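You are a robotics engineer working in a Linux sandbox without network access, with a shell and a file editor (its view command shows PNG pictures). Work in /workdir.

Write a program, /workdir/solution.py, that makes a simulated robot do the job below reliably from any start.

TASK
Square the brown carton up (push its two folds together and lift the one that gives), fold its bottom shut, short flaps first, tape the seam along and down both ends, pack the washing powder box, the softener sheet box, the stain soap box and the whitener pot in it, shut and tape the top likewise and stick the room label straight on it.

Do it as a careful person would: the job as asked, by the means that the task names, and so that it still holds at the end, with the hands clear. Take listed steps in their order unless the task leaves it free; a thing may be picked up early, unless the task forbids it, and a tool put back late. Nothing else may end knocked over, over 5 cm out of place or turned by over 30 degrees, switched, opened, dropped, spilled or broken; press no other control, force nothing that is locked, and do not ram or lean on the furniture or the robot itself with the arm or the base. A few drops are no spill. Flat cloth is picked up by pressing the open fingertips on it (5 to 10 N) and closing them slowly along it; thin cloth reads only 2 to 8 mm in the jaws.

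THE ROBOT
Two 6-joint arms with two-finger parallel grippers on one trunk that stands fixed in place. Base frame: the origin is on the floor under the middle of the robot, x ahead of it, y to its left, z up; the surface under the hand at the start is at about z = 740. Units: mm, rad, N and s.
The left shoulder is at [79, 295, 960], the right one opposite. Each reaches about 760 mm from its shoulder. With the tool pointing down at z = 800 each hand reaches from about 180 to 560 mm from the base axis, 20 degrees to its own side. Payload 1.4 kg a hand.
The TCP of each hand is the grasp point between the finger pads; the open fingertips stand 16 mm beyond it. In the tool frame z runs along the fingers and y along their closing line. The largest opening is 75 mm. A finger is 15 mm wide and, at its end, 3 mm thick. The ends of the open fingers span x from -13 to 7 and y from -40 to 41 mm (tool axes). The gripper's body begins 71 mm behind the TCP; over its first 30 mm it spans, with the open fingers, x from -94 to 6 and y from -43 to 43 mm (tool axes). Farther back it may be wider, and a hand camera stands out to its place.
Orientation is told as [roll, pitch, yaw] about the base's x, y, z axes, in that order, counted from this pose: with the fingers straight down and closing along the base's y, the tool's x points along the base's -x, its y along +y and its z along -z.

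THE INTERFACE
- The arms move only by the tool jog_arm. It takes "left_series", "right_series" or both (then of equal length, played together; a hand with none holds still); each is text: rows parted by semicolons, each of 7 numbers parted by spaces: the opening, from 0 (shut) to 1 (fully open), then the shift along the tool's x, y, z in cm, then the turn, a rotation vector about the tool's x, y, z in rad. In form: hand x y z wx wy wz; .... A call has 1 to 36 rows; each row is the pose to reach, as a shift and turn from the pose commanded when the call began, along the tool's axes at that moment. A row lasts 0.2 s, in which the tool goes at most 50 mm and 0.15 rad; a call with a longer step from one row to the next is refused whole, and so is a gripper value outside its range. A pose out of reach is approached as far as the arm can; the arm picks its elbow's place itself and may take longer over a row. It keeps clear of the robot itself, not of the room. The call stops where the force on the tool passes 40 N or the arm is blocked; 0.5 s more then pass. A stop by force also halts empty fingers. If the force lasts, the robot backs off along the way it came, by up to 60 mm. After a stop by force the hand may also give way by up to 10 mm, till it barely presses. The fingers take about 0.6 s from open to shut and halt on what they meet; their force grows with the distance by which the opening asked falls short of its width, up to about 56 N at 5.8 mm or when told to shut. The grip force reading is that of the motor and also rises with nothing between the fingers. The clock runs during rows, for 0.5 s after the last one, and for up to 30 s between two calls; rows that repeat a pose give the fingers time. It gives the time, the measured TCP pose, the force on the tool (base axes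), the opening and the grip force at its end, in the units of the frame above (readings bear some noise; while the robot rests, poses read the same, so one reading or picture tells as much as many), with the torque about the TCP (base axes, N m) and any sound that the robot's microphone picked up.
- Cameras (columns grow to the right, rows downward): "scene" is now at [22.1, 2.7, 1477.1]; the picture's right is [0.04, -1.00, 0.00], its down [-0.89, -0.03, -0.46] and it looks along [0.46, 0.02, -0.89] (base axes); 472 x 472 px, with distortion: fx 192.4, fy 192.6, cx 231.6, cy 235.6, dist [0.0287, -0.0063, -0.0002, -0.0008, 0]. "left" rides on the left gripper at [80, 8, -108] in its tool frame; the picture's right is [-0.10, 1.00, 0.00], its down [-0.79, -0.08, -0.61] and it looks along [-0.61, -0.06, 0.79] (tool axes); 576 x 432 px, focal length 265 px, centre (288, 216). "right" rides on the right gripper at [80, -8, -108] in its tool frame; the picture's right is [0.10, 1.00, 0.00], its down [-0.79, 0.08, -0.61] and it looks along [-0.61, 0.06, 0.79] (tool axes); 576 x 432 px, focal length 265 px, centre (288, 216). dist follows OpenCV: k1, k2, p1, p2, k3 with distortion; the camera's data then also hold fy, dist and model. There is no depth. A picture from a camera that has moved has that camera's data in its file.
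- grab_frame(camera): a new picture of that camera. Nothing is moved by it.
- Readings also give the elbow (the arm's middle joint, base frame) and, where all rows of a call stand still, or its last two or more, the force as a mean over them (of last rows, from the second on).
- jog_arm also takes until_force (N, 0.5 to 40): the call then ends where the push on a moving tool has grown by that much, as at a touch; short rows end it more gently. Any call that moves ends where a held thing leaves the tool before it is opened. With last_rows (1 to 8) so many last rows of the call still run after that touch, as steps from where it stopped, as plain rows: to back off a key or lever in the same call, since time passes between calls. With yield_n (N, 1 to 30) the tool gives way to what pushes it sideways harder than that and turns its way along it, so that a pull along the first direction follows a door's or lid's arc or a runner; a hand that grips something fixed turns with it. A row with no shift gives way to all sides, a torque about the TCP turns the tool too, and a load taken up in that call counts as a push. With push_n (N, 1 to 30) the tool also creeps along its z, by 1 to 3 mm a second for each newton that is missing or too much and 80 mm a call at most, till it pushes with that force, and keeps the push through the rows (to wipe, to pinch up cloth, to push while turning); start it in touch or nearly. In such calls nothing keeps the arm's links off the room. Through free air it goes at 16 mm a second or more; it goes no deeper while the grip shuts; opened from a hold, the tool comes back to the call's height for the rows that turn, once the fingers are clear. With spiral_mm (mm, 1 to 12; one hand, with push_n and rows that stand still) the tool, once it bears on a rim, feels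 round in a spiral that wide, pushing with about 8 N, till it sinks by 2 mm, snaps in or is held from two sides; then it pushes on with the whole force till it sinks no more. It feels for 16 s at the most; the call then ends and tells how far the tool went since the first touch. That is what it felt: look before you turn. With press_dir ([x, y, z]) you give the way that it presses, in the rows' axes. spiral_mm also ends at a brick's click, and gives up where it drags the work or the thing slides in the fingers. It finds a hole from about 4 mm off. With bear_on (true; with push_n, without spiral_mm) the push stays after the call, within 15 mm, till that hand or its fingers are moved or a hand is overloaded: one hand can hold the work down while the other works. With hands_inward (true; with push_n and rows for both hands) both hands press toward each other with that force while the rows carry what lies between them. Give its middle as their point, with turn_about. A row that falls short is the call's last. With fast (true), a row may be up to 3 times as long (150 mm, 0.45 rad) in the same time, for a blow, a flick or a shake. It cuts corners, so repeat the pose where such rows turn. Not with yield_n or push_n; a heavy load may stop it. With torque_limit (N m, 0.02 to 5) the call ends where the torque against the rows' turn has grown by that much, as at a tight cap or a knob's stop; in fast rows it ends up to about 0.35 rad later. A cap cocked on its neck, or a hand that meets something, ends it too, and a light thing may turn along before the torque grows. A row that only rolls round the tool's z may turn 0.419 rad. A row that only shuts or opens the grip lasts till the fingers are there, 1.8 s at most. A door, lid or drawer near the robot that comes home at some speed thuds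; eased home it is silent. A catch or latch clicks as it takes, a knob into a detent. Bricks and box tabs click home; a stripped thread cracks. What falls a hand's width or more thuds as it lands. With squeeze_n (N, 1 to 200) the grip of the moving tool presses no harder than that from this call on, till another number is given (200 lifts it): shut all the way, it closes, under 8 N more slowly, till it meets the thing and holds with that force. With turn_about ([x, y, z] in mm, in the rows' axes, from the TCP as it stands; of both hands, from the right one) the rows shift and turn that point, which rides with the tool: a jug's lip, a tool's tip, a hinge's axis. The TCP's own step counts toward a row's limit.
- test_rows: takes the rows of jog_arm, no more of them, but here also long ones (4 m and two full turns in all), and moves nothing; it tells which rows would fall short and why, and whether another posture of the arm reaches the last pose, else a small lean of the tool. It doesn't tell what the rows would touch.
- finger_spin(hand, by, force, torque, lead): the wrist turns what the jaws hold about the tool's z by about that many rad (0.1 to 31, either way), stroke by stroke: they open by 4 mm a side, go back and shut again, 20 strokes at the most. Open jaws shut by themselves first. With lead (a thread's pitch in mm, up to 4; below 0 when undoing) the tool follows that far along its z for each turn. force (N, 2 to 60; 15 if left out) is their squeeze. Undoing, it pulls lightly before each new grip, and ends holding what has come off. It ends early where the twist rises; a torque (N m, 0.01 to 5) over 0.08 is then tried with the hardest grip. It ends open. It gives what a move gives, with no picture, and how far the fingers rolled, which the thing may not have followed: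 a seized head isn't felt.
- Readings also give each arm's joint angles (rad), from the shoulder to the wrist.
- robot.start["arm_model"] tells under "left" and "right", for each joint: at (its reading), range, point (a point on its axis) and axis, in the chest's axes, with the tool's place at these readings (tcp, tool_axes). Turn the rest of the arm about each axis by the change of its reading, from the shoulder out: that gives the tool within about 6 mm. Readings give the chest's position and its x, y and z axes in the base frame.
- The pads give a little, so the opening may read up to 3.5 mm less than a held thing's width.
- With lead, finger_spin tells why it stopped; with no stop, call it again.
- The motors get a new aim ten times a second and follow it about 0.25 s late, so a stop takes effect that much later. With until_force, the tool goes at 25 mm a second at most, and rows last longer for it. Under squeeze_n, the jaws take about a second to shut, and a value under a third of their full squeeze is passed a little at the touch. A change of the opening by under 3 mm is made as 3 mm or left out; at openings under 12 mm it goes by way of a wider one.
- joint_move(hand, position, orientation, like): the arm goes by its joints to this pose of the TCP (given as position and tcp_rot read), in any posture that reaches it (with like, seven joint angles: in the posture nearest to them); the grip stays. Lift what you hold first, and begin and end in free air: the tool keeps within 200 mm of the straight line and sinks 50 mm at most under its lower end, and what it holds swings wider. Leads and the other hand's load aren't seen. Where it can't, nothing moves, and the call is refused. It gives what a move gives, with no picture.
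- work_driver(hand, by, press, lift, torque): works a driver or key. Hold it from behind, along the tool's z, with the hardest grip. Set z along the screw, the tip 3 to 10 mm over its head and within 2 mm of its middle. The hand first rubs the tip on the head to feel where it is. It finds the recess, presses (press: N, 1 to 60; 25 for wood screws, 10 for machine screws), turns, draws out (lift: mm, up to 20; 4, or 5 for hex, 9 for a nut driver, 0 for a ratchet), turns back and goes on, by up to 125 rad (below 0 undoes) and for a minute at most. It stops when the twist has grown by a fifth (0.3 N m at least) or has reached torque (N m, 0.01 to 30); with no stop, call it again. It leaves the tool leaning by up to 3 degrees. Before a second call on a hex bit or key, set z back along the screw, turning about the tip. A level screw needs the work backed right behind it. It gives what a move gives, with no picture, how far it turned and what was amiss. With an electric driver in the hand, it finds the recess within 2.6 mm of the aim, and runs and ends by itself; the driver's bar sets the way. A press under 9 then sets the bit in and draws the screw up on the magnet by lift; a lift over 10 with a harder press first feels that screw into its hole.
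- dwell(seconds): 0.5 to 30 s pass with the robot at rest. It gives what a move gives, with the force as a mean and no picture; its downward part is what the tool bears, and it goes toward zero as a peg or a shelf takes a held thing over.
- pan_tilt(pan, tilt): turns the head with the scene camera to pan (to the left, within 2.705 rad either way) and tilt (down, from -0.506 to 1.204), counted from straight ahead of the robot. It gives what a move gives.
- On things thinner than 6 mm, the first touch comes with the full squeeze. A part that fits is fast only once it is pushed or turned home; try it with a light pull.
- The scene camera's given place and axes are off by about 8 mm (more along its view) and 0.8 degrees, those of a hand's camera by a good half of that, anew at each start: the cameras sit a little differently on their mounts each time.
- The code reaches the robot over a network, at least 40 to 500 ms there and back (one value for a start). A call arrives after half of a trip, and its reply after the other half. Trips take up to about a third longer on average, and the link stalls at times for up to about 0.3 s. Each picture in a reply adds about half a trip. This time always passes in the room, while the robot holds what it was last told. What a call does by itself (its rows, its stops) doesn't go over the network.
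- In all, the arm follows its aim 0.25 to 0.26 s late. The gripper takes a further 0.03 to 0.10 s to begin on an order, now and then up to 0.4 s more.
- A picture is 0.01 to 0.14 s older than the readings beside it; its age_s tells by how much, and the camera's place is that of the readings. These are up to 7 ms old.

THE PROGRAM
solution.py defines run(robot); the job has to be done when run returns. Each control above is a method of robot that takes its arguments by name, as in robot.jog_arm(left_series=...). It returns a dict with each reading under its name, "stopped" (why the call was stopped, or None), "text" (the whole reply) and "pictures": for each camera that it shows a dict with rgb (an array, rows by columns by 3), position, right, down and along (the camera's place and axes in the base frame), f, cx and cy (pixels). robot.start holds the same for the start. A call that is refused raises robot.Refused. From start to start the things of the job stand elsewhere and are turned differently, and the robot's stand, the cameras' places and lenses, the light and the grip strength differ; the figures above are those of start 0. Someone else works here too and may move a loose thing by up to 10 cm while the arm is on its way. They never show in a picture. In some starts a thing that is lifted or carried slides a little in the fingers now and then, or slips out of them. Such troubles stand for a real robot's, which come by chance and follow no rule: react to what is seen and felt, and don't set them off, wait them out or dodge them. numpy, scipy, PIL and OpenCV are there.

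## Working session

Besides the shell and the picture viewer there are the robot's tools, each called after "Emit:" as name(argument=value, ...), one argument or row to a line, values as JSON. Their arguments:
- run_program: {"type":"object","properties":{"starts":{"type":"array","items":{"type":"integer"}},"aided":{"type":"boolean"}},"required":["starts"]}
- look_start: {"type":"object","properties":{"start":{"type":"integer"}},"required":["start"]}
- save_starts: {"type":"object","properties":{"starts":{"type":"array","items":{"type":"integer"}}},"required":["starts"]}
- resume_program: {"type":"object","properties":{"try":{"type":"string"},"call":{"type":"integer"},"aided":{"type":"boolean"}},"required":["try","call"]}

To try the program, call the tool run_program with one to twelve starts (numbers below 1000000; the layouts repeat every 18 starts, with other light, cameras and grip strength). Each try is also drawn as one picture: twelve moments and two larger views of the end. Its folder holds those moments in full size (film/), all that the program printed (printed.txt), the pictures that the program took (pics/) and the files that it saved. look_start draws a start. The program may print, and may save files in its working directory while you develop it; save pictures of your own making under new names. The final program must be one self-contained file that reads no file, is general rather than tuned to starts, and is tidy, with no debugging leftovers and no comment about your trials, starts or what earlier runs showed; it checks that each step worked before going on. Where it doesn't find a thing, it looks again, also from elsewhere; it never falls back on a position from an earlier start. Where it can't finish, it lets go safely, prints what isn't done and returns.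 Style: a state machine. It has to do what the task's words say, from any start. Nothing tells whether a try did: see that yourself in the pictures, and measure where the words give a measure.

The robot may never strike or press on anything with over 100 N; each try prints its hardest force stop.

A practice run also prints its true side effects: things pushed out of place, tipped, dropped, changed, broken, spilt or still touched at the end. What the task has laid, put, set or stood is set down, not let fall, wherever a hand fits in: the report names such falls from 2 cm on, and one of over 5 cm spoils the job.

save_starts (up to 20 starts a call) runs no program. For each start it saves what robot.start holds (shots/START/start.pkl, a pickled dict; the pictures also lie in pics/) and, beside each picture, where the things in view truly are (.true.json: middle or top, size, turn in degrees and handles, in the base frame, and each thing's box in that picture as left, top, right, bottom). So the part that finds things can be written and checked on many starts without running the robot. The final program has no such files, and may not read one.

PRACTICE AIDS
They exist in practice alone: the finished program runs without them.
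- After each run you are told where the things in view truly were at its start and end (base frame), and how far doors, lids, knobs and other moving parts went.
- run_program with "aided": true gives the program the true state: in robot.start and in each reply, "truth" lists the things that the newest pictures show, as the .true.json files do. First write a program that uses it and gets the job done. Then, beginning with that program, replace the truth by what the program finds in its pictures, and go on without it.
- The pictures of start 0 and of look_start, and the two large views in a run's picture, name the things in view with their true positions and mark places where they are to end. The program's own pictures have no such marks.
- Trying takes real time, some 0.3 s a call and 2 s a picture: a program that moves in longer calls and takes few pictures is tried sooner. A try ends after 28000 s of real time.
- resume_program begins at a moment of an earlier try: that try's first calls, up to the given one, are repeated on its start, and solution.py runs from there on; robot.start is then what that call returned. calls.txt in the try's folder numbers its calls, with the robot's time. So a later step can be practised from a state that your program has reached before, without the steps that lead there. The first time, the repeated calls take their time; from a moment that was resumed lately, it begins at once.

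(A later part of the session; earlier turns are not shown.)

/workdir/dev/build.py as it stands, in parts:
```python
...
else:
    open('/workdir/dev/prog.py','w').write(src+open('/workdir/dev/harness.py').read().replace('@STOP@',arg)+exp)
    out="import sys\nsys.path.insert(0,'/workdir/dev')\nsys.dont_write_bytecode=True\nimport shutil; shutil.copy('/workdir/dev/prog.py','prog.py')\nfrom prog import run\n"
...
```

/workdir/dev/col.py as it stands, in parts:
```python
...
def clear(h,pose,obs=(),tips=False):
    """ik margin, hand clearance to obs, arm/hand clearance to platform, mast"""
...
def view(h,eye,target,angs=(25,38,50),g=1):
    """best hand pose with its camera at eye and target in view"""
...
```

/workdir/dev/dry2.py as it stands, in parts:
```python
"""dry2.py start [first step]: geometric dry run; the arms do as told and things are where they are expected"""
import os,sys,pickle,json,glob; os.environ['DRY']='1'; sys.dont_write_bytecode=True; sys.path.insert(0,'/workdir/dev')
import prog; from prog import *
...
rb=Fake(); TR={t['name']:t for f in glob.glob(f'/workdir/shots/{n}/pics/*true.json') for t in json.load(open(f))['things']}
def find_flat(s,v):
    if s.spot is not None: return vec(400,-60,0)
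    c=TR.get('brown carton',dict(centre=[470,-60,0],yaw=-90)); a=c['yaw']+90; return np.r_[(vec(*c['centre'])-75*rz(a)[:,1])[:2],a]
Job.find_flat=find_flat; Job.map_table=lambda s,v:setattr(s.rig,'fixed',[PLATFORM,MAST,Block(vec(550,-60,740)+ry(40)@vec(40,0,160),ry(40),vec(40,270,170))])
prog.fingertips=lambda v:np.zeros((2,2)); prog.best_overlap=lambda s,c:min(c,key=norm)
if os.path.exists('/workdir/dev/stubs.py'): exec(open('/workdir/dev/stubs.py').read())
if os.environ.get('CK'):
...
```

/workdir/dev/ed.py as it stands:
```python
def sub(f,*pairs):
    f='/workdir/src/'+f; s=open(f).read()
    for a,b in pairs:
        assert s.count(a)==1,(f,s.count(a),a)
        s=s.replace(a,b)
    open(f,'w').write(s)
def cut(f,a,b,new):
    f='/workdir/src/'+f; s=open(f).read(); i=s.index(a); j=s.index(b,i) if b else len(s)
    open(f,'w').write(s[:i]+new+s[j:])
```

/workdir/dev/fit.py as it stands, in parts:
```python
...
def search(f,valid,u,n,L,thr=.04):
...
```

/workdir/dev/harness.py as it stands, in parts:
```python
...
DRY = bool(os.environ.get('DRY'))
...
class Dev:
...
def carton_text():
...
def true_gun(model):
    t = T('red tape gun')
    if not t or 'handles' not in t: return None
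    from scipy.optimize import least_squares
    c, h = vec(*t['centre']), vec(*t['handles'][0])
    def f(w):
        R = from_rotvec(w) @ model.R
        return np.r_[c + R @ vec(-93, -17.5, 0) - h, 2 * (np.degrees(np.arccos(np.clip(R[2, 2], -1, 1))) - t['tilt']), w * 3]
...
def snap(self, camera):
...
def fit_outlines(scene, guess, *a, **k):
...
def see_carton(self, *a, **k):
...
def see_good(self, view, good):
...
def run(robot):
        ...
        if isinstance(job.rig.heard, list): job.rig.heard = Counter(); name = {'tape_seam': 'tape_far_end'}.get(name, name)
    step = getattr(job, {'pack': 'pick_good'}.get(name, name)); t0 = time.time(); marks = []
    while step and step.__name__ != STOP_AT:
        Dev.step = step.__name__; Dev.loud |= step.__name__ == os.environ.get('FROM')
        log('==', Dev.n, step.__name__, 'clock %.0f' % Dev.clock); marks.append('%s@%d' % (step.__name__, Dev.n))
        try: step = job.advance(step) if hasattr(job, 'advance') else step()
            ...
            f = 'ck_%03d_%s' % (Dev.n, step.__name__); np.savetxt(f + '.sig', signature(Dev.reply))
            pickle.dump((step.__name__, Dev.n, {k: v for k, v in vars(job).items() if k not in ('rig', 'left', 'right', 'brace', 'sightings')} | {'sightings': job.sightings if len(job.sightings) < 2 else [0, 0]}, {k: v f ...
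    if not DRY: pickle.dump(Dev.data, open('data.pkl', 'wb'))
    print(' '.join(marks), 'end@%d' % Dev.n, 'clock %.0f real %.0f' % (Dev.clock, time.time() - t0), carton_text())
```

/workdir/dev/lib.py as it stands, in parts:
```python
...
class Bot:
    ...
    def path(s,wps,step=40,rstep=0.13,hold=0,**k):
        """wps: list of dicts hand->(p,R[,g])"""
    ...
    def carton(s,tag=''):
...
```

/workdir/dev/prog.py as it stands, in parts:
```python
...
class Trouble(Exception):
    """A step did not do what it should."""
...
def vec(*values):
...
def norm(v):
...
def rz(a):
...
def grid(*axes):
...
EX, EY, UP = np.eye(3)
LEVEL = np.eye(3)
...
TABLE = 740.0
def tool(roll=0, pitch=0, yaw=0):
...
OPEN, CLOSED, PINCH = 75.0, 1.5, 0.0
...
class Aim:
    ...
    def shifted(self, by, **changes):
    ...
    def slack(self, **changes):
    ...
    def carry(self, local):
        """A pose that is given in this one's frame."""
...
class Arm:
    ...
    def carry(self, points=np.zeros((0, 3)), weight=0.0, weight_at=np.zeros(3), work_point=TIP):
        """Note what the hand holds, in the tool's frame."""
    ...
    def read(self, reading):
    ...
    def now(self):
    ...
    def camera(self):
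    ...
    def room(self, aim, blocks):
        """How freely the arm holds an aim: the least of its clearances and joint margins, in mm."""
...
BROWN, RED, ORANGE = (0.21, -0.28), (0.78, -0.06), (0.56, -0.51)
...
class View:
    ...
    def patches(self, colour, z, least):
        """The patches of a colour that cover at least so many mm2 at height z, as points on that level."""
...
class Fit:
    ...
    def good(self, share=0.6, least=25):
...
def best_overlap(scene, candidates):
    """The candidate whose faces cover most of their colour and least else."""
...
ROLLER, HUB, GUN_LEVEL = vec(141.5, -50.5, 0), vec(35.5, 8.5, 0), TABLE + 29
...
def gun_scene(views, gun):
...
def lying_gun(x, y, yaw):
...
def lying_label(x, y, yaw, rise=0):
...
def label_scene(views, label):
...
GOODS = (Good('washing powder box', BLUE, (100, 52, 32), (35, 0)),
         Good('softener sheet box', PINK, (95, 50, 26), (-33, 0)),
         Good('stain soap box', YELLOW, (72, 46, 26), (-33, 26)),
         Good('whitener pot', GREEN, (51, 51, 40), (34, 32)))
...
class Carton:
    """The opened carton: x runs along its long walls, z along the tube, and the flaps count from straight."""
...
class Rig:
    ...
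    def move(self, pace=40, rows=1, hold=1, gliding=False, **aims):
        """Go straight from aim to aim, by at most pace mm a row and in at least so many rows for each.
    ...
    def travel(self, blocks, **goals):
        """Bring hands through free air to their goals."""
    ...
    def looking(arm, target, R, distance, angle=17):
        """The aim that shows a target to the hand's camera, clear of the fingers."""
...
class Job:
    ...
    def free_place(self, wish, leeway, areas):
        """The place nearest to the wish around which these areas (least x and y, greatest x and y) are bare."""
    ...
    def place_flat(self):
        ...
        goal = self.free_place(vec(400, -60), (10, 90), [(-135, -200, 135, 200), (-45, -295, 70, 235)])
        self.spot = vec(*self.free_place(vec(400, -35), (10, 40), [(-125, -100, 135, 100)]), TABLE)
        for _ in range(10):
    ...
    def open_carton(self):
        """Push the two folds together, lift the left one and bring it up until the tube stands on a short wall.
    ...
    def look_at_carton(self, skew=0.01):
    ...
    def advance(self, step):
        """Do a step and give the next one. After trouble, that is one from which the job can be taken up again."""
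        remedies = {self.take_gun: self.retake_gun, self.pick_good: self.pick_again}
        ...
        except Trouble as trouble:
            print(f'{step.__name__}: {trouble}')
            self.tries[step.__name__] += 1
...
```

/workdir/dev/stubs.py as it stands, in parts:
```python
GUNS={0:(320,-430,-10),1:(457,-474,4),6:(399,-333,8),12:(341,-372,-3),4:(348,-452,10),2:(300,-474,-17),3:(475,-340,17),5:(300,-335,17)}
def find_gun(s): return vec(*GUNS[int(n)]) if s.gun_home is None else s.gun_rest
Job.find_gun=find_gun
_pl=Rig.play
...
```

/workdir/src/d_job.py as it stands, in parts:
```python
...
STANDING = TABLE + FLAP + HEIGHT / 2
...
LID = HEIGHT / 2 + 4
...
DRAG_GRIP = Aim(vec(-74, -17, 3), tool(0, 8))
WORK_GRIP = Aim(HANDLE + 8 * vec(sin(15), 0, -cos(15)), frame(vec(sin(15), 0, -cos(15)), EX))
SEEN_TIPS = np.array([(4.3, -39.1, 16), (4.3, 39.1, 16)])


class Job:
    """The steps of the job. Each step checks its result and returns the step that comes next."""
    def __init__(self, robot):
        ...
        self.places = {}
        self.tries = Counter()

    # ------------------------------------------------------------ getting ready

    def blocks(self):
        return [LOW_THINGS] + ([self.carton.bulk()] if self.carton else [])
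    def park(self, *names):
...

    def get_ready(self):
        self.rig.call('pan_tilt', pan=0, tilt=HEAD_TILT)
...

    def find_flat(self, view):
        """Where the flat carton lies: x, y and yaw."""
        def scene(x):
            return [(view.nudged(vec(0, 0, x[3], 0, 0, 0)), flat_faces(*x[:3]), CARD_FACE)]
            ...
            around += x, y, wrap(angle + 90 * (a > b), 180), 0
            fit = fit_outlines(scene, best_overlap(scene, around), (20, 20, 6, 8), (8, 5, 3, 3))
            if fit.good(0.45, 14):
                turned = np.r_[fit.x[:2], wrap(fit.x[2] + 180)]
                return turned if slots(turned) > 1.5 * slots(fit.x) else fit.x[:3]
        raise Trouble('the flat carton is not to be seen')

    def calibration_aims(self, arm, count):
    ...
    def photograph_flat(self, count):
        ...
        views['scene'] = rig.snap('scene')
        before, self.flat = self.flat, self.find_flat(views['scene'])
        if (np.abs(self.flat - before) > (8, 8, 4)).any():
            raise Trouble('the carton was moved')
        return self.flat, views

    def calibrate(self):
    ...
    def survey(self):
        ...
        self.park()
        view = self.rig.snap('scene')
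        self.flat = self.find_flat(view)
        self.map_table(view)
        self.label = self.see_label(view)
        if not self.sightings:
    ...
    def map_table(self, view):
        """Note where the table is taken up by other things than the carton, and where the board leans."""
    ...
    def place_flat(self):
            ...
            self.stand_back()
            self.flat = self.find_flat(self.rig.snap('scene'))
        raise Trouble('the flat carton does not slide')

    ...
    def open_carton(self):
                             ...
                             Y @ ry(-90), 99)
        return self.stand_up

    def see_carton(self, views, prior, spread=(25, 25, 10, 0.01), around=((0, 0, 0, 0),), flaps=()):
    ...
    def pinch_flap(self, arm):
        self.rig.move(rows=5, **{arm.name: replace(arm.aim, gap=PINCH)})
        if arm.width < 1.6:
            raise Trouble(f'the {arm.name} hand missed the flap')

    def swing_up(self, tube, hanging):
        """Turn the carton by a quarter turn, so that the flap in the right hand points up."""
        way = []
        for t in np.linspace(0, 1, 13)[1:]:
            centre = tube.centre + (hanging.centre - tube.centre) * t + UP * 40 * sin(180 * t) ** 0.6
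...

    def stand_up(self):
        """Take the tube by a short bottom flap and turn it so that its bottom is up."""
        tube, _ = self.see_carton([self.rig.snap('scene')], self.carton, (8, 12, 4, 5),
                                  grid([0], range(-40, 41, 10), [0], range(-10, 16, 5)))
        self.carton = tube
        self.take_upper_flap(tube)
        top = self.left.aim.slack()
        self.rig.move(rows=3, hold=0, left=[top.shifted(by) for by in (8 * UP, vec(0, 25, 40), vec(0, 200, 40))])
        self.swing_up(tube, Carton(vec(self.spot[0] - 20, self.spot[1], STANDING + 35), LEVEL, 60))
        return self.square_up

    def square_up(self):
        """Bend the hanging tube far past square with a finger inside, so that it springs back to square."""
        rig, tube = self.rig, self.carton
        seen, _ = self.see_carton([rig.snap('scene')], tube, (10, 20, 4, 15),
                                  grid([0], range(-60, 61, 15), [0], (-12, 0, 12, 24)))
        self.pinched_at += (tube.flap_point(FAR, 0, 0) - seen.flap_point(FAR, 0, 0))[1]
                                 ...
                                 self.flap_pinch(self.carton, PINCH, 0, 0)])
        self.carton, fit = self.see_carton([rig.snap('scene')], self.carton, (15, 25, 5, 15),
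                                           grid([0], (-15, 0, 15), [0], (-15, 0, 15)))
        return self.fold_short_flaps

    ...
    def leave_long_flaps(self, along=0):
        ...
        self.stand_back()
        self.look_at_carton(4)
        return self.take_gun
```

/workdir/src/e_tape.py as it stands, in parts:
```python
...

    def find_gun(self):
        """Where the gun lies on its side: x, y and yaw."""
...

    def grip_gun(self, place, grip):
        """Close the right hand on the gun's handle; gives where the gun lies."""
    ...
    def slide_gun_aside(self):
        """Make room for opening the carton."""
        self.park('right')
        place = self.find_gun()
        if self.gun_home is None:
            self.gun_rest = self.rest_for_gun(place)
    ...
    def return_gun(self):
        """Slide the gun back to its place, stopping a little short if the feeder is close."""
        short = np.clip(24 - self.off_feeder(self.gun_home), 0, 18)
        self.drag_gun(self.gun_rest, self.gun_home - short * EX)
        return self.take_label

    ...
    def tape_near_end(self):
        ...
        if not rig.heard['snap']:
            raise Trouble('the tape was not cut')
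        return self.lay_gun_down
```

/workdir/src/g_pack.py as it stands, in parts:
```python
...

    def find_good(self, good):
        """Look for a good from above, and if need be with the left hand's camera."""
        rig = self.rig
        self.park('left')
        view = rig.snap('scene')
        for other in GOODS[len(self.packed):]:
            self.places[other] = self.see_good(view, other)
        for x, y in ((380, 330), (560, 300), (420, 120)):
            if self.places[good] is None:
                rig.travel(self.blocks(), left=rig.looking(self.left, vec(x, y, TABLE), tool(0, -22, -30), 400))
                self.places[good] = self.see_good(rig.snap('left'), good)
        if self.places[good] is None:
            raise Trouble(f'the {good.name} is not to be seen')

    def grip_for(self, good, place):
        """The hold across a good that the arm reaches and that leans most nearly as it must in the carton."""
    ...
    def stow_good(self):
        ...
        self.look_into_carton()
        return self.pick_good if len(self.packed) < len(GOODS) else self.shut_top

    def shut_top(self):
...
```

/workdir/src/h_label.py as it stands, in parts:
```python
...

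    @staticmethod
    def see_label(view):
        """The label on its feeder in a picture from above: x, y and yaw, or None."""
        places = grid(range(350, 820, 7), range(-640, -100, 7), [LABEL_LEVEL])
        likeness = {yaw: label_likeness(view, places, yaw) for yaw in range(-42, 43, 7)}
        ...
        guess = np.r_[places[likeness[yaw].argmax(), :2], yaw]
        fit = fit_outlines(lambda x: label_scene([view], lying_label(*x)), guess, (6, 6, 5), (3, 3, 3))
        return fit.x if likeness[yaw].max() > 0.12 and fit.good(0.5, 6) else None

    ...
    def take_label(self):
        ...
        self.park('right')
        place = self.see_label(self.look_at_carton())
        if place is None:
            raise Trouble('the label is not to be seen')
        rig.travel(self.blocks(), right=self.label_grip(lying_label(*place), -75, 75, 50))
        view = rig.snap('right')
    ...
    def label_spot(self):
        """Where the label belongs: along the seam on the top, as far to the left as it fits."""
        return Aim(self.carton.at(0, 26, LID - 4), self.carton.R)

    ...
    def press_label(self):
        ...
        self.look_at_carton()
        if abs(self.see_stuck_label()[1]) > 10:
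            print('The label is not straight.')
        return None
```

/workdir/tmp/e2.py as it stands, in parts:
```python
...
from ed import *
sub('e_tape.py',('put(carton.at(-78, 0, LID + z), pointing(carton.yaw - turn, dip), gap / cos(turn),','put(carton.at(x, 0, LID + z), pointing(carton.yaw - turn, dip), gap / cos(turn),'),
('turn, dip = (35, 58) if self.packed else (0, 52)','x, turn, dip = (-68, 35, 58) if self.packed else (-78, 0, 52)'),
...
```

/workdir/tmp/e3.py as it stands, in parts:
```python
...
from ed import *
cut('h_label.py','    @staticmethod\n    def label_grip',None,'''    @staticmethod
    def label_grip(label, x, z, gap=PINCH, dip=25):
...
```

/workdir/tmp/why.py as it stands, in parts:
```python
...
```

```bash
cd /workdir && cat > src/y_recover.py <<'E'

    # ------------------------------------------------------------ trouble

    def advance(self, step):
        """Do a step and give the next one. After trouble, that is one from which the job can be taken up again."""
        try:
            return step()
        except Trouble as trouble:
            print(f'{step.__name__}: {trouble}')
        self.tries[step.__name__] += 1
        if step == self.give_up:
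            return None
        if self.tries[step.__name__] > TRIES:
            return self.give_up
        if step != self.back_off:
            self.resume = self.remedy(step)
        return self.back_off

    def remedy(self, step):
        """The step to go on with after this one went wrong."""
        for steps, remedy in (((self.calibrate, self.place_flat, self.open_carton), self.survey),
                              ((self.stand_up, self.square_up), self.hang_tube),
                              ((self.stow_good,), self.pick_good),
                              ((self.fold_short_flaps, self.fold_long_flaps, self.fold_short_top_flaps,
                                self.fold_long_top_flaps, self.tape_far_end, self.tape_seam, self.tape_near_end,
                                self.tip_over, self.bend_near_flap_out, self.stick_label), self.give_up)):
            if step in steps:
                return remedy
        return step

    def draw_back(self, arm):
        """Unload a hand, open it a little and draw it out along its fingers and upward, as far as it has room."""
        arm.carry()
        here = replace(arm.now(), gap=min(OPEN, max(30, arm.width + 15)))
        self.rig.move(rows=3, **{arm.name: here})
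        if here.p[2] < TABLE + 260:
            ways = [[here.shifted(-back * here.R[:, 2]), here.shifted(rise * UP - back * here.R[:, 2])]
                    for back, rise in ((50, 70), (30, 80), (30, 40), (5, 80), (5, 40))]
            way = max(ways, key=lambda way: min(15, *(arm.room(aim, self.rig.fixed) for aim in way)))
            self.rig.move(pace=25, **{arm.name: way})

    def back_off(self):
        """Take away the hands, but for those that must keep their hold for the step that follows."""
        holding = {self.take_tube: self.left, self.hang_tube: self.right}.get(self.resume)
        self.places.clear()
        self.brace = self.hold = None
        free = [arm for arm in self.rig.arms.values() if arm is not holding]
        for arm in free:
            self.draw_back(arm)
        self.park(*(arm.name for arm in free))
        return self.resume

    def give_up(self):
        """Leave the job as it is, with the hands clear."""
        for arm in self.rig.arms.values():
            self.draw_back(arm)
        self.park()
        return None
E
cat > src/z_run.py <<'E'


def run(robot):
    job = Job(robot)
    step = job.get_ready
    while step:
        step = job.advance(step)
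    print('Not done: ' + '; '.join(job.to_do) + '.' if job.to_do else 'The job is done.')
E
cat > tmp/e1.py <<'E'
import sys; sys.path.insert(0,'/workdir/dev')
from ed import *
sub('d_job.py',
("SEEN_TIPS = np.array([(4.3, -39.1, 16), (4.3, 39.1, 16)])\n",
 "SEEN_TIPS = np.array([(4.3, -39.1, 16), (4.3, 39.1, 16)])\nTRIES = 6\n"
 "PARTS = ('squaring the carton up', 'folding its bottom shut', 'taping its bottom', 'packing the four goods',\n"
 "         'shutting its top', 'taping its top', 'sticking the label on straight')\n"),
("        self.tries = Counter()\n", "        self.tries = Counter()\n        self.resume = None\n        self.done = 0\n"),
('''    def get_ready(self):''','''    def search(self, name, see, arm, spots):
        """Look for a thing from above and, if need be, at these spots with a hand's camera."""
        rig = self.rig
        found = see(rig.snap('scene'))
        for x, y in spots:
            if found is None:
                rig.travel(self.blocks(), **{arm.name: rig.looking(arm, vec(x, y, TABLE), tool(0, -22, -30 * arm.side), 400)})
                found = see(rig.snap(arm.name))
        if found is None:
            raise Trouble(f'the {name} is not to be seen')
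        return found

    def get_ready(self):'''),
('''    def find_flat(self, view):
        """Where the flat carton lies: x, y and yaw."""
''','''    @staticmethod
    def see_flat(view):
        """Where the flat carton lies in a picture: x, y and yaw, or None."""
'''),
('''fit_outlines(scene, best_overlap(scene, around), (20, 20, 6, 8), (8, 5, 3, 3))''',
 '''fit_outlines(scene, best_overlap(scene, around), (20, 20, 6, 8),
                               (16, 12, 8, 5, 3, 3)[2 * view.from_above:])'''),
('''        raise Trouble('the flat carton is not to be seen')
''','''        return None

    def find_flat(self):
        self.flat = self.search('flat carton', self.see_flat, self.left, ((400, 0), (330, 120), (480, 120)))
'''),
('''        before, self.flat = self.flat, self.find_flat(views['scene'])
        if (np.abs(self.flat - before) > (8, 8, 4)).any():
            raise Trouble('the carton was moved')
        return self.flat, views
''','''        flat = self.see_flat(views['scene'])
        if flat is None or (np.abs(flat - self.flat) > (8, 8, 4)).any():
            raise Trouble('the carton is not where it was')
        return flat, views
'''),
('''        view = self.rig.snap('scene')
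        self.flat = self.find_flat(view)
        self.map_table(view)
''','''        view = self.rig.snap('scene')
        self.find_flat()
        self.map_table(view)
'''),
("            self.flat = self.find_flat(self.rig.snap('scene'))\n","            self.find_flat()\n"),
("        return self.stand_up\n","        return self.take_tube\n"),
('''    def stand_up(self):
        """Take the tube by a short bottom flap and turn it so that its bottom is up."""
        tube, _ = self.see_carton([self.rig.snap('scene')], self.carton, (8, 12, 4, 5),
                                  grid([0], range(-40, 41, 10), [0], range(-10, 16, 5)))
        self.carton = tube
        self.take_upper_flap(tube)
        top = self.left.aim.slack()
        self.rig.move(rows=3, hold=0, left=[top.shifted(by) for by in (8 * UP, vec(0, 25, 40), vec(0, 200, 40))])
        self.swing_up(tube, Carton(vec(self.spot[0] - 20, self.spot[1], STANDING + 35), LEVEL, 60))
        return self.square_up
''','''    def take_tube(self):
        """Take the tube by a short bottom flap, while the left hand keeps it open."""
        self.carton, _ = self.see_carton([self.rig.snap('scene')], self.carton, (8, 12, 4, 5),
                                         grid([0], range(-40, 41, 10), [0], range(-10, 16, 5)))
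        self.take_upper_flap(self.carton)
        return self.stand_up

    def hanging_tube(self):
        return Carton(vec(self.spot[0] - 20, self.spot[1], STANDING + 35), LEVEL, 60)

    def stand_up(self):
        """Turn the tube so that its bottom is up."""
        top = self.left.aim.slack()
        self.rig.move(rows=3, hold=0, left=[top.shifted(by) for by in (8 * UP, vec(0, 25, 40), vec(0, 200, 40))])
        self.swing_up(self.carton, self.hanging_tube())
        return self.square_up

    def hang_tube(self):
        """Bring the tube, which the right hand holds, back to where it is bent."""
        self.carton = self.hanging_tube()
        self.rig.move(pace=20, right=self.flap_pinch(self.carton, PINCH, 0, 8))
        return self.square_up
'''),
('''        rig, tube = self.rig, self.carton
        seen, _ = self.see_carton''','''        rig, tube = self.rig, self.carton
        self.check_pinch(self.right)
        seen, _ = self.see_carton'''),
('''        self.rig.move(rows=5, **{arm.name: replace(arm.aim, gap=PINCH)})
        if arm.width < 1.6:
            raise Trouble(f'the {arm.name} hand missed the flap')
''','''        self.rig.move(rows=5, **{arm.name: replace(arm.aim, gap=PINCH)})
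        self.check_pinch(arm)

    @staticmethod
    def check_pinch(arm):
        if arm.width < 1.6:
            raise Trouble(f'the flap is not in the {arm.name} hand')
'''),
('''        self.carton, fit = self.see_carton([rig.snap('scene')], self.carton, (15, 25, 5, 15),
                                           grid([0], (-15, 0, 15), [0], (-15, 0, 15)))
''','''        self.carton, _ = self.see_carton([rig.snap('scene')], self.carton, (15, 25, 5, 15),
                                         grid([0], (-15, 0, 15), [0], (-15, 0, 15)))
        if abs(self.carton.corner - 90) > 12:
            raise Trouble('the carton is not square')
        self.finish('squaring the carton up')
'''),
('''    def blocks(self):''','''    def finish(self, part):
        if part in self.to_do:
            self.to_do.remove(part)

    def blocks(self):'''),
("        self.done = 0\n","        self.to_do = list(PARTS)\n"),
('''        self.look_at_carton(4)
''','''        self.look_at_carton(4)
        self.finish('shutting its top' if self.packed else 'folding its bottom shut')
'''))
cut('e_tape.py','    def find_gun(self):','    def grip_gun(self','''    def spot_gun(self, view):
        """Where the gun lies on its side in a picture: x, y and yaw, or None."""
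        guesses = []
        for points in view.patches(ORANGE, GUN_LEVEL + 24, 3000)[:3]:
            hub = (points.min(0) + points.max(0)) / 2
            guesses += [np.r_[(hub - rz(yaw) @ HUB)[:2] + (x, y), yaw]
                        for x, y, yaw in grid((-20, 0, 20), (-20, 0, 20), range(-180, 180, 10))]
        if not guesses:
            return None
        return self.see_gun([view], best_overlap(lambda x: gun_scene([view], lying_gun(*x))[:1], guesses), (15, 15, 8))

    def find_gun(self):
        self.park('right')
        return self.search('tape gun', self.spot_gun, self.right, ((380, -400), (480, -300), (330, -280)))

''')
sub('e_tape.py',
("        self.park('right')\n        place = self.find_gun()\n        if self.gun_home","        place = self.find_gun()\n        if self.gun_home"),
("        self.park('right')\n        place = self.find_gun()\n        if self.lifting","        place = self.find_gun()\n        if self.lifting"),
('''        """Slide the gun back to its place, stopping a little short if the feeder is close."""
        short = np.clip(24 - self.off_feeder(self.gun_home), 0, 18)
        self.drag_gun(self.gun_rest, self.gun_home - short * EX)
''','''        """Slide the gun back to its place, or as near to it as the feeder and the robot leave room."""
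        def cost(by):
            place = self.gun_home + by
            lacks = vec(24 - self.off_feeder(place),
                        22 - self.right.room(lying_gun(*place).carry(DRAG_GRIP), self.rig.fixed))
            return norm(by) + 4 * np.maximum(lacks, 0).sum()

        self.drag_gun(self.find_gun(), self.gun_home + min(grid(range(-18, 19, 6), (-8, 0, 8), (-8, 0, 8)), key=cost))
'''),
("            raise Trouble('the tape was not cut')\n","            raise Trouble('the tape was not cut')\n        self.finish('taping its top' if self.packed else 'taping its bottom')\n"))
cut('g_pack.py','    def find_good(self, good):','    def grip_for(','''    def find_good(self, good):
        """Find a good, and note where the others that are left lie."""
        def see(view):
            self.places.update({other: self.see_good(view, other) for other in GOODS[len(self.packed):]
                                if self.places.get(other) is None})
            return self.places[good]

        self.park('left')
        self.places.clear()
        self.search(good.name, see, self.left, ((380, 330), (560, 300), (420, 120)))

''')
sub('g_pack.py',
("        return self.pick_good if len(self.packed) < len(GOODS) else self.shut_top\n",
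 "        if len(self.packed) < len(GOODS):\n            return self.pick_good\n        self.finish('packing the four goods')\n        return self.shut_top\n"))
sub('h_label.py',
('''        place = self.see_label(self.look_at_carton())
        if place is None:
            raise Trouble('the label is not to be seen')
''','''        self.look_at_carton()
        place = self.search('label', self.see_label, self.right, ((520, -380), (600, -300)))
'''),
("""        fit = fit_outlines(lambda x: label_scene([view], lying_label(*x)), guess, (6, 6, 5), (3, 3, 3))""",
 """        fit = fit_outlines(lambda x: label_scene([view], lying_label(*x)), guess, (6, 6, 5),
                           (8, 5, 3, 3, 3)[2 * view.from_above:])"""),
("along the seam on the top, as far to the left as it fits","along the seam, on the left half of the top"),
("self.carton.at(0, 26, LID - 4)","self.carton.at(0, 30, LID - 4)"),
("""        if abs(self.see_stuck_label()[1]) > 10:
            print('The label is not straight.')
""","""        if abs(self.see_stuck_label()[1]) < 10:
            self.finish('sticking the label on straight')
"""))
E
python tmp/e1.py && python - <<'E'
s=open('/workdir/dev/dry2.py').read()
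s=s.replace("def find_flat(s,v):\n    if s.spot is not None","def see_flat(s,v):\n    if s.spot is not None").replace("Job.find_flat=find_flat","Job.see_flat=see_flat")
open('/workdir/dev/dry2.py','w').write(s)
s=open('/workdir/dev/stubs.py').read()
s=s.replace("def find_gun(s):","def spot_gun(s,v):").replace("Job.find_gun=find_gun","Job.spot_gun=spot_gun")
open('/workdir/dev/stubs.py','w').write(s)
s=open('/workdir/dev/harness.py').read()
s=s.replace("if k not in ('rig', 'left', 'right', 'brace', 'sightings')}","if k not in ('rig', 'left', 'right', 'brace', 'sightings', 'resume')} | {'resume': job.resume and job.resume.__name__}")
s=s.replace("    step = getattr(job, {'pack'","    if isinstance(job.resume, str): job.resume = getattr(job, job.resume)\n    step = getattr(job, {'pack'")
s=s.replace("'clock %.0f real %.0f' % (Dev.clock, time.time() - t0), carton_text())","'clock %.0f real %.0f' % (Dev.clock, time.time() - t0), carton_text(), 'TODO %d' % len(job.to_do))")
# shorter marks
s=s.replace("marks.append('%s@%d' % (step.__name__, Dev.n))","marks.append('%s@%d' % (step.__name__, Dev.n))")
s=s.replace("    print(' '.join(marks), 'end@%d'","    open('marks.txt', 'w').write(' '.join(marks)); print(' '.join(marks if DRY else marks[-2:]), 'end@%d'")
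open('/workdir/dev/harness.py','w').write(s)
E
python dev/build.py && for s in 2 3; do echo "--- $s"; python dev/dry2.py $s 2>&1 | grep -v "arms [345]" | tail -40; done
```

```text
--- 2
    grip_gun:1552 r room 9 c-P; r cmd 9
    grip_gun:1553 r room 9 c-P; r cmd 9
    plan take_uppe:1348 ['right'] spare -2
    fold_long:1507 arms 26
    bend_near:1880 l ik -0.03@15/17 [0.74, 0.69, 0.97, 1.56, 1.41, -1.09]
    hover:1694 r room 5 g-B
    hover:1694 r room 8 g-B
get_ready@0 survey@5 calibrate@8 survey@33 place_flat@36 calibrate@45 survey@78 slide_gun_aside@81 survey@92 place_flat@95 open_carton@95 take_tube@121 stand_up@126 square_up@128 fold_short_flaps@138 fold_long_flaps@173 take_gun@186 tape_far_end@195 tape_seam@214 tape_near_end@240 lay_gun_down@257 tip_over@263 turn_upright@284 bend_near_flap_out@291 pick_good@308 stow_good@318 pick_good@330 stow_good@337 pick_good@349 stow_good@356 pick_good@368 stow_good@375 shut_top@387 fold_short_top_flaps@395 fold_long_top_flaps@431 take_gun@462 tape_far_end@471 tape_seam@488 tape_near_end@513 lay_gun_down@530 return_gun@536 take_label@547 stick_label@560 press_label@578 end@599 clock 1165 real 13   TODO 0
--- 3
    plan take_uppe:1348 ['right'] spare -2
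    fold_long:1507 arms 26
    bend_near:1880 l ik -0.03@15/17 [0.74, 0.69, 0.97, 1.56, 1.41, -1.09]
    hover:1694 r room 5 g-B
    hover:1694 r room 8 g-B
    take_labe:2109 r room -7 g-B
get_ready@0 survey@5 calibrate@8 survey@33 place_flat@36 calibrate@44 survey@77 slide_gun_aside@80 survey@91 place_flat@94 open_carton@94 take_tube@120 stand_up@125 square_up@127 fold_short_flaps@137 fold_long_flaps@172 take_gun@185 tape_far_end@194 tape_seam@213 tape_near_end@239 lay_gun_down@256 tip_over@262 turn_upright@283 bend_near_flap_out@290 pick_good@307 stow_good@317 pick_good@329 stow_good@336 pick_good@348 stow_good@355 pick_good@367 stow_good@374 shut_top@386 fold_short_top_flaps@394 fold_long_top_flaps@430 take_gun@461 tape_far_end@470 tape_seam@487 tape_near_end@512 lay_gun_down@529 return_gun@535 take_label@546 stick_label@560 press_label@578 end@599 clock 1147 real 14   TODO 0
```

```bash
cd /workdir && cat >> dev/stubs.py <<'E'
if os.environ.get('SPOT'):
    _fp=Job.free_place; SX,SY=map(float,os.environ['SPOT'].split(','))
    Job.free_place=lambda s,w,l,a: vec(SX,SY) if w[1]==-35 else _fp(s,w,l,a)
E
for sp in 410,5 410,-75 390,-75 390,5; do echo "--- $sp"; SPOT=$sp STOP_AT=pick_good python dev/dry2.py 3 2>&1 | grep -v "arms [345]" | grep -v "^get_ready" | tail -20; done
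```

```text
--- 410,5
    swing_up:1369 r ik 0.03@18/20 [0.53, 1.03, 0.4, 1.17, 0.73, -0.72]
    square_up:1414 r ik 0.03@0/2 [0.53, 1.03, 0.4, 1.17, 0.73, -0.72]
    square_up:1418 r ik 0.00@4/16 [0.47, 1.07, 0.29, 1.29, 0.7, -0.79]
    square_up:1422 r ik 0.05@6/8 [0.43, 0.99, 0.46, 1.26, 0.68, -0.86]
    square_up:1424 l ik -0.02@7/8 [0.09, -0.33, 1.82, 1.33, 0.98, -2.08]
    square_up:1426 r ik 0.01@1/5 [0.41, 1.1, 0.33, 1.3, 0.67, -0.89]
    fold_near:1461 l ik 0.04@0/30 [0.13, -0.32, 1.83, 1.31, 1.02, -2.02]
    fold_long:1507 arms 26
    plan tape_far_:1754 ['right'] spare -7
    tape_far_:1754 r ik 0.05@53/69 [0.4, 0.56, 0.46, 1.06, 0.57, -0.71]
    tape_far_:1760 r ik -0.02@4/5 [0.32, 1.05, 0.24, 0.95, 0.43, -0.73]
    hover:1694 r ik 0.03@0/2 [0.31, 1.0, 0.41, 0.85, 0.42, -0.72]
    bend_near:1880 l ik -0.03@16/18 [0.74, 0.69, 0.97, 1.56, 1.41, -1.09]
--- 410,-75
    plan take_uppe:1348 ['right'] spare -3
    take_uppe:1348 r ik 0.06@7/51 [-0.2, 0.32, 1.41, 1.48, 0.69, -0.32]
    fold_long:1507 arms 26
    plan tape_far_:1754 ['right'] spare -8
    tape_far_:1754 r ik 0.04@46/62 [0.22, 0.52, 0.44, 1.31, 0.39, -0.98]
    tape_far_:1760 r ik -0.08@4/5 [0.17, 1.02, 0.24, 1.26, 0.32, -1.03]
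    hover:1694 r ik -0.03@0/2 [0.16, 1.05, 0.24, 1.25, 0.32, -1.02]
    bend_near:1880 l ik -0.03@14/16 [0.74, 0.69, 0.97, 1.56, 1.41, -1.09]
--- 390,-75
    plan take_uppe:1348 ['right'] spare -3
    take_uppe:1348 r ik 0.06@7/51 [-0.2, 0.32, 1.41, 1.48, 0.69, -0.32]
    fold_long:1507 arms 26
    press_on:1700 l cmd 12
    ease:1707 l cmd 13
    tip_over:1848 l ik 0.03@1/2 [0.31, 0.71, 2.68, -1.5, 0.71, 1.64]
    tip_over:1849 l ik 0.03@1/2 [0.38, 0.72, 2.66, -1.51, 0.77, 1.67]
    tip_over:1852 l ik 0.03@0/4 [0.39, 0.72, 2.65, -1.51, 0.78, 1.67]
    bend_near:1880 l ik -0.03@14/16 [0.74, 0.69, 0.97, 1.56, 1.41, -1.09]
--- 390,5
    plan square_up:1415 ['left'] spare -2
    square_up:1424 l ik -0.01@7/8 [0.1, -0.4, 1.87, 1.35, 0.98, -2.07]
    fold_near:1461 l ik 0.05@0/31 [0.14, -0.39, 1.87, 1.33, 1.02, -2.01]
    fold_long:1507 arms 26
    hover:1694 r room 3 b-M
    hover:1694 r room 2 b-M
    press_on:1700 r room 8 b-M
    plan lay_gun_d:1647 ['right'] spare -4
    bend_near:1880 l ik -0.03@16/18 [0.74, 0.69, 0.97, 1.56, 1.41, -1.09]
```

```bash
cd /workdir && python - <<'E'
import sys; sys.path.insert(0,'/workdir/dev')
from ed import *
sub('d_job.py',("self.free_place(vec(400, -35), (10, 40), [(-125","self.free_place(vec(395, -35), (5, 30), [(-125"))
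E
python dev/build.py && python dev/dry2.py 0 2>&1 | grep -v "arms [345]" | grep -v "^get_ready" | tail; grep -h "^== " runs/121_start28/log.txt | head -3; python - <<'E'
import pickle,glob,sys,os
os.environ['DRY']='1'; sys.path.insert(0,'/workdir/dev'); sys.dont_write_bytecode=True
import prog
for f in sorted(glob.glob('/workdir/runs/121_*/ck_*open_carton.pkl')):
    print(f[18:26], pickle.load(open(f,'rb'))[2]['spot'][:2], end='; ')
E
```

```text
    grip_gun:1552 r cmd 11
    grip_gun:1553 r cmd 11
    drag_gun:1572 r cmd 13
    plan take_uppe:1348 ['right'] spare -2
    fold_long:1507 arms 26
    tip_over:1849 l ik 0.05@1/2 [0.24, 0.7, 2.7, -1.48, 0.64, 1.6]
    tip_over:1852 l ik 0.04@3/4 [0.28, 0.7, 2.69, -1.49, 0.67, 1.62]
    bend_near:1880 l ik -0.03@15/17 [0.74, 0.69, 0.97, 1.56, 1.41, -1.09]
    hover:1694 r room 5 g-B
    hover:1694 r room 8 g-B
== 0 get_ready clock 0
== 5 calibrate clock 11
== 40 place_flat clock 114
start18/ [400. -35.]; start20/ [400. -35.]; start21/ [400. -35.]; start23/ [410. -35.]; start24/ [400. -35.]; start25/ [400. -35.]; start26/ [400. -35.]; start28/ [420. -35.]; start29/ [400. -35.]; start30/ [400. -35.]; start31/ [400. -35.]; start32/ [400. -35.]; 
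```

```bash
cd /workdir && python - <<'E'
import sys; sys.path.insert(0,'/workdir/dev')
from ed import *
sub('d_job.py',("self.free_place(vec(395, -35), (5, 30), [(-125","self.free_place(vec(400, -35), (0, 30), [(-125"))
E
python dev/build.py && python dev/dry2.py 0 2>&1 | grep -v "arms [345]" | tail | cut -c1-100
```

```text
    grip_gun:1552 r cmd 11
    grip_gun:1553 r cmd 11
    drag_gun:1572 r cmd 13
    plan take_uppe:1348 ['right'] spare -2
    fold_long:1507 arms 26
    bend_near:1880 l ik -0.03@15/17 [0.74, 0.69, 0.97, 1.56, 1.41, -1.09]
    hover:1694 r room 5 g-B
    hover:1694 r room 8 g-B
get_ready@0 survey@6 calibrate@9 survey@35 place_flat@38 calibrate@47 survey@80 slide_gun_aside@83 s
```

Emit:
run_program(
  starts=[18,20,21,23,24,26,28,32,19,22,27,33],
  aided=true,
)

```text
start 18: the program ran to its end; ended at 399 s after 198 calls; force stops 0; side effects: none; picture: runs/122_start18/film.png
truly, at the start (base frame, mm): brown carton middle [308.0, -19.0, 742.0], turned -90.0 degrees; washing powder box middle [401.0, 391.0, 760.0], turned 145.0 degrees; brown carton inside top [266.0, -19.0, 818.0], turned -90.0 degrees; softener sheet box middle [352.0, 321.0, 757.0], turned 145.0 degrees; stain soap box middle [335.0, 222.0, 757.0], turned 145.0 degrees; whitener pot middle [264.0, 271.0, 764.0], turned 145.0 degrees; room label middle [550.0, -365.0, 815.0], turned -108.0 degrees; brown carton front bottom flap middle [222.0, -18.0, 742.0], turned to 0.0 degrees (shut 90.0, open 0.0); brown carton left bottom flap middle [226.0, 17.0, 748.0], turned to 0.0 degrees (shut 90.0, open 0.0); brown carton left wall middle [308.0, 16.0, 748.0], turned to 2.0 degrees (shut 90.0, open 0.0); brown carton back bottom flap middle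 [221.0, -168.0, 751.0], turned to 0.0 degrees (shut 90.0, open 0.0); brown carton back wall middle [307.0, -169.0, 751.0], turned to 178.0 degrees (shut 90.0, open 0.0); goods tray middle [350.0, 319.0, 746.0], turned 145.0 degrees; brown carton left top flap middle [391.0, 16.0, 748.0], turned to 0.0 degrees (shut 90.0, open 0.0); brown carton front top flap middle [395.0, -19.0, 742.0], turned to 0.0 degrees (shut 90.0, open 0.0); brown carton back top flap middle [394.0, -169.0, 751.0], turned to 0.0 degrees (shut 90.0, open 0.0)
truly, at the end (base frame, mm): brown carton middle [464.0, -135.0, 864.0], turned 133.0 degrees; washing powder box middle [401.0, 391.0, 760.0], turned 145.0 degrees; brown carton inside top [408.0, -187.0, 906.0], turned 133.0 degrees; softener sheet box middle [352.0, 321.0, 757.0], turned 145.0 degrees; stain soap box middle [335.0, 222.0, 757.0], turned 145.0 degrees; whitener pot middle [264.0, 271.0, 764.0], turned 145.0 degrees; room label middle [550.0, -365.0, 815.0], turned -108.0 degrees; red tape gun middle [316.0, -428.0, 769.0], turned 60.0 degrees; brown carton back bottom flap middle [348.0, -236.0, 950.0], turned to -1.2 degrees (shut 90.0, open 0.0); brown carton back wall middle [348.0, -236.0, 864.0], turned to 92.4 degrees (shut 90.0, open 0.0); goods tray middle [350.0, 319.0, 746.0], turned 145.0 degrees; brown carton left bottom flap middle [459.0, -240.0, 922.0], turned to 69.4 degrees (shut 90.0, open 0.0); brown carton back top flap middle [348.0, -236.0, 778.0], turned to 0.1 degrees (shut 90.0, open 0.0); brown carton left wall middle [483.0, -267.0, 864.0], turned to 87.6 degrees (shut 90.0, open 0.0); brown carton right bottom flap middle [354.0, -133.0, 905.0], turned to 94.5 degrees (shut 90.0, open 0.0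); brown carton left top flap middle [483.0, -266.0, 782.0], turned to 0.0 degrees (shut 90.0, open 0.0)
truly, parts that move: brown carton front bottom flap turns from 90 (shut) to 0 (open) degrees: 0 at the start, -14 to 0.1 on the way, -1.3 at the end; brown carton left bottom flap turns from 90 (shut) to 0 (open) degrees: 0 at the start, -18.4 to 128.2 on the way, 69.4 at the end; brown carton left wall turns from 90 (shut) to 0 (open) degrees: 2 at the start, 2 to 135 on the way, 87.6 at the end; brown carton back bottom flap turns from 90 (shut) to 0 (open) degrees: 0 at the start, -2.1 to 0 on the way, -1.2 at the end; brown carton back wall turns from 90 (shut) to 0 (open) degrees: 178 at the start, 45 to 178 on the way, 92.4 at the end; brown carton left top flap turns from 90 (shut) to 0 (open) degrees: 0 at the start, 0 to 0 on the way, 0 at the end; brown carton front top flap turns from 90 (shut) to 0 (open) degrees: 0 at the start, -0.4 to 2.2 on the way, 1.7 at the end; brown carton back top flap turns from 90 (shut) to 0 (open) degrees: 0 at the start, 0 to 0.1 on the way, 0.1 at the end
fold_short_flaps: something is in the way of a hand
back_off@185 give_up@193 end@198 clock 398 real 424 mid(406,-185,864) y133 t90 lBf=69 lw=87 rBf=94 TODO 6

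start 20: the program ran to its end; ended at 388 s after 189 calls; force stops 0; side effects: none; picture: runs/122_start20/film.png
truly, at the start (base frame, mm): brown carton middle [336.0, -58.0, 742.0], turned -65.0 degrees; washing powder box middle [423.0, 281.0, 760.0], turned 121.0 degrees; brown carton inside top [298.0, -75.0, 818.0], turned -65.0 degrees; softener sheet box middle [350.0, 237.0, 757.0], turned 121.0 degrees; stain soap box middle [294.0, 154.0, 757.0], turned 121.0 degrees; whitener pot middle [250.0, 227.0, 764.0], turned 121.0 degrees; room label middle [631.0, -426.0, 815.0], turned -95.0 degrees; goods tray middle [347.0, 236.0, 746.0], turned 121.0 degrees; brown carton left bottom flap middle [247.0, -60.0, 748.0], turned to 0.0 degrees (shut 90.0, open 0.0); brown carton front bottom flap middle [258.0, -94.0, 742.0], turned to 0.0 degrees (shut 90.0, open 0.0); brown carton left wall middle [321.0, -26.0, 748.0], turned to 2.0 degrees (shut 90.0, open 0.0); brown carton left top flap middle [396.0, 9.0, 748.0], turned to 0.0 degrees (shut 90.0, open 0.0); brown carton back bottom flap middle [321.0, -230.0, 751.0], turned to 0.0 degrees (shut 90.0, open 0.0); brown carton front top flap middle [414.0, -22.0, 742.0], turned to 0.0 degrees (shut 90.0, open 0.0); brown carton back wall middle [399.0, -194.0, 751.0], turned to 178.0 degrees (shut 90.0, open 0.0); brown carton back top flap middle [477.0, -158.0, 751.0], turned to 0.0 degrees (shut 90.0, open 0.0)
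truly, at the end (base frame, mm): brown carton middle [413.0, 23.0, 864.0], turned 174.0 degrees; washing powder box middle [424.0, 286.0, 760.0], turned 119.0 degrees; brown carton inside top [405.0, -53.0, 906.0], turned 174.0 degrees; softener sheet box middle [350.0, 245.0, 757.0], turned 119.0 degrees; stain soap box middle [291.0, 163.0, 757.0], turned 119.0 degrees; whitener pot middle [250.0, 237.0, 764.0], turned 119.0 degrees; room label middle [631.0, -426.0, 815.0], turned -95.0 degrees; red tape gun middle [385.0, -472.0, 769.0], turned 49.0 degrees; goods tray middle [347.0, 244.0, 746.0], turned 119.0 degrees; brown carton back bottom flap middle [397.0, -131.0, 950.0], turned to -1.5 degrees (shut 90.0, open 0.0); brown carton back wall middle [397.0, -130.0, 864.0], turned to 90.3 degrees (shut 90.0, open 0.0)
truly, parts that move: brown carton left bottom flap turns from 90 (shut) to 0 (open) degrees: 0 at the start, -18.7 to 86.4 on the way, 47.3 at the end; brown carton front bottom flap turns from 90 (shut) to 0 (open) degrees: 0 at the start, -14.9 to 0.2 on the way, -1.4 at the end; brown carton left wall turns from 90 (shut) to 0 (open) degrees: 2 at the start, 2 to 135 on the way, 89.7 at the end; brown carton left top flap turns from 90 (shut) to 0 (open) degrees: 0 at the start, 0 to 0 on the way, 0 at the end; brown carton back bottom flap turns from 90 (shut) to 0 (open) degrees: 0 at the start, -3.7 to 0 on the way, -1.5 at the end; brown carton front top flap turns from 90 (shut) to 0 (open) degrees: 0 at the start, -0.2 to 2.7 on the way, 0.7 at the end; brown carton back wall turns from 90 (shut) to 0 (open) degrees: 178 at the start, 45 to 178 on the way, 90.3 at the end; brown carton back top flap turns from 90 (shut) to 0 (open) degrees: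 0 at the start, 0 to 1.9 on the way, 1.6 at the end
fold_short_flaps: something is in the way of a hand
back_off@175 give_up@184 end@189 clock 388 real 412 mid(405,-53,864) y174 t90 lw=89 TODO 6

start 21: the program ran to its end; ended at 466 s after 217 calls; force stops 0; side effects: none; picture: runs/122_start21/film.png
truly, at the start (base frame, mm): brown carton middle [377.0, -31.0, 742.0], turned -86.0 degrees; washing powder box middle [410.0, 239.0, 760.0], turned 102.0 degrees; brown carton inside top [335.0, -33.0, 818.0], turned -86.0 degrees; softener sheet box middle [327.0, 221.0, 757.0], turned 102.0 degrees; stain soap box middle [247.0, 159.0, 757.0], turned 102.0 degrees; whitener pot middle [229.0, 243.0, 764.0], turned 102.0 degrees; room label middle [620.0, -360.0, 815.0], turned -88.0 degrees; goods tray middle [324.0, 220.0, 746.0], turned 102.0 degrees; brown carton front bottom flap middle [291.0, -36.0, 742.0], turned to 0.0 degrees (shut 90.0, open 0.0); brown carton left bottom flap middle [293.0, -1.0, 748.0], turned to 0.0 degrees (shut 90.0, open 0.0); brown carton left wall middle [375.0, 4.0, 748.0], turned to 2.0 degrees (shut 90.0, open 0.0); brown carton back bottom flap middle [300.0, -186.0, 751.0], turned to 0.0 degrees (shut 90.0, open 0.0); brown carton back wall middle [386.0, -180.0, 751.0], turned to 178.0 degrees (shut 90.0, open 0.0); brown carton front top flap middle [463.0, -25.0, 742.0], turned to 0.0 degrees (shut 90.0, open 0.0); brown carton left top flap middle [457.0, 9.0, 748.0], turned to 0.0 degrees (shut 90.0, open 0.0); brown carton back top flap middle [473.0, -175.0, 751.0], turned to 0.0 degrees (shut 90.0, open 0.0)
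truly, at the end (base frame, mm): brown carton middle [387.0, 66.0, 864.0], turned 155.0 degrees; washing powder box middle [405.0, 248.0, 760.0], turned 98.0 degrees; brown carton inside top [354.0, -3.0, 906.0], turned 155.0 degrees; softener sheet box middle [321.0, 236.0, 757.0], turned 98.0 degrees; stain soap box middle [237.0, 180.0, 757.0], turned 98.0 degrees; whitener pot middle [225.0, 265.0, 764.0], turned 98.0 degrees; room label middle [620.0, -360.0, 815.0], turned -88.0 degrees; red tape gun middle [395.0, -429.0, 769.0], turned 65.0 degrees; goods tray middle [318.0, 237.0, 746.0], turned 98.0 degrees; brown carton back bottom flap middle [315.0, -71.0, 950.0], turned to -1.4 degrees (shut 90.0, open 0.0); brown carton back wall middle [316.0, -70.0, 864.0], turned to 92.6 degrees (shut 90.0, open 0.0); brown carton front bottom flap middle [387.0, 67.0, 950.0], turned to -1.2 degrees (shut 90.0, open 0.0)
truly, parts that move: brown carton front bottom flap turns from 90 (shut) to 0 (open) degrees: 0 at the start, -12.4 to 1 on the way, -1.2 at the end; brown carton left bottom flap turns from 90 (shut) to 0 (open) degrees: 0 at the start, -19.3 to 126.6 on the way, 73.3 at the end; brown carton left wall turns from 90 (shut) to 0 (open) degrees: 2 at the start, 2 to 135 on the way, 90.8 at the end; brown carton back bottom flap turns from 90 (shut) to 0 (open) degrees: 0 at the start, -1.5 to 0.1 on the way, -1.4 at the end; brown carton back wall turns from 90 (shut) to 0 (open) degrees: 178 at the start, 45 to 178 on the way, 92.6 at the end; brown carton front top flap turns from 90 (shut) to 0 (open) degrees: 0 at the start, -0.2 to 2 on the way, 0.7 at the end; brown carton left top flap turns from 90 (shut) to 0 (open) degrees: 0 at the start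, 0 to 0.2 on the way, 0.2 at the end; brown carton back top flap turns from 90 (shut) to 0 (open) degrees: 0 at the start, -0.1 to 0.3 on the way, 0.3 at the end
open_carton: the fold did not give
fold_short_flaps: something is in the way of a hand
back_off@204 give_up@212 end@217 clock 466 real 475 mid(351,-2,864) y155 t90 lw=87 TODO 6

start 23: the program ran to its end; ended at 381 s after 183 calls; force stops 0; side effects: none; picture: runs/122_start23/film.png
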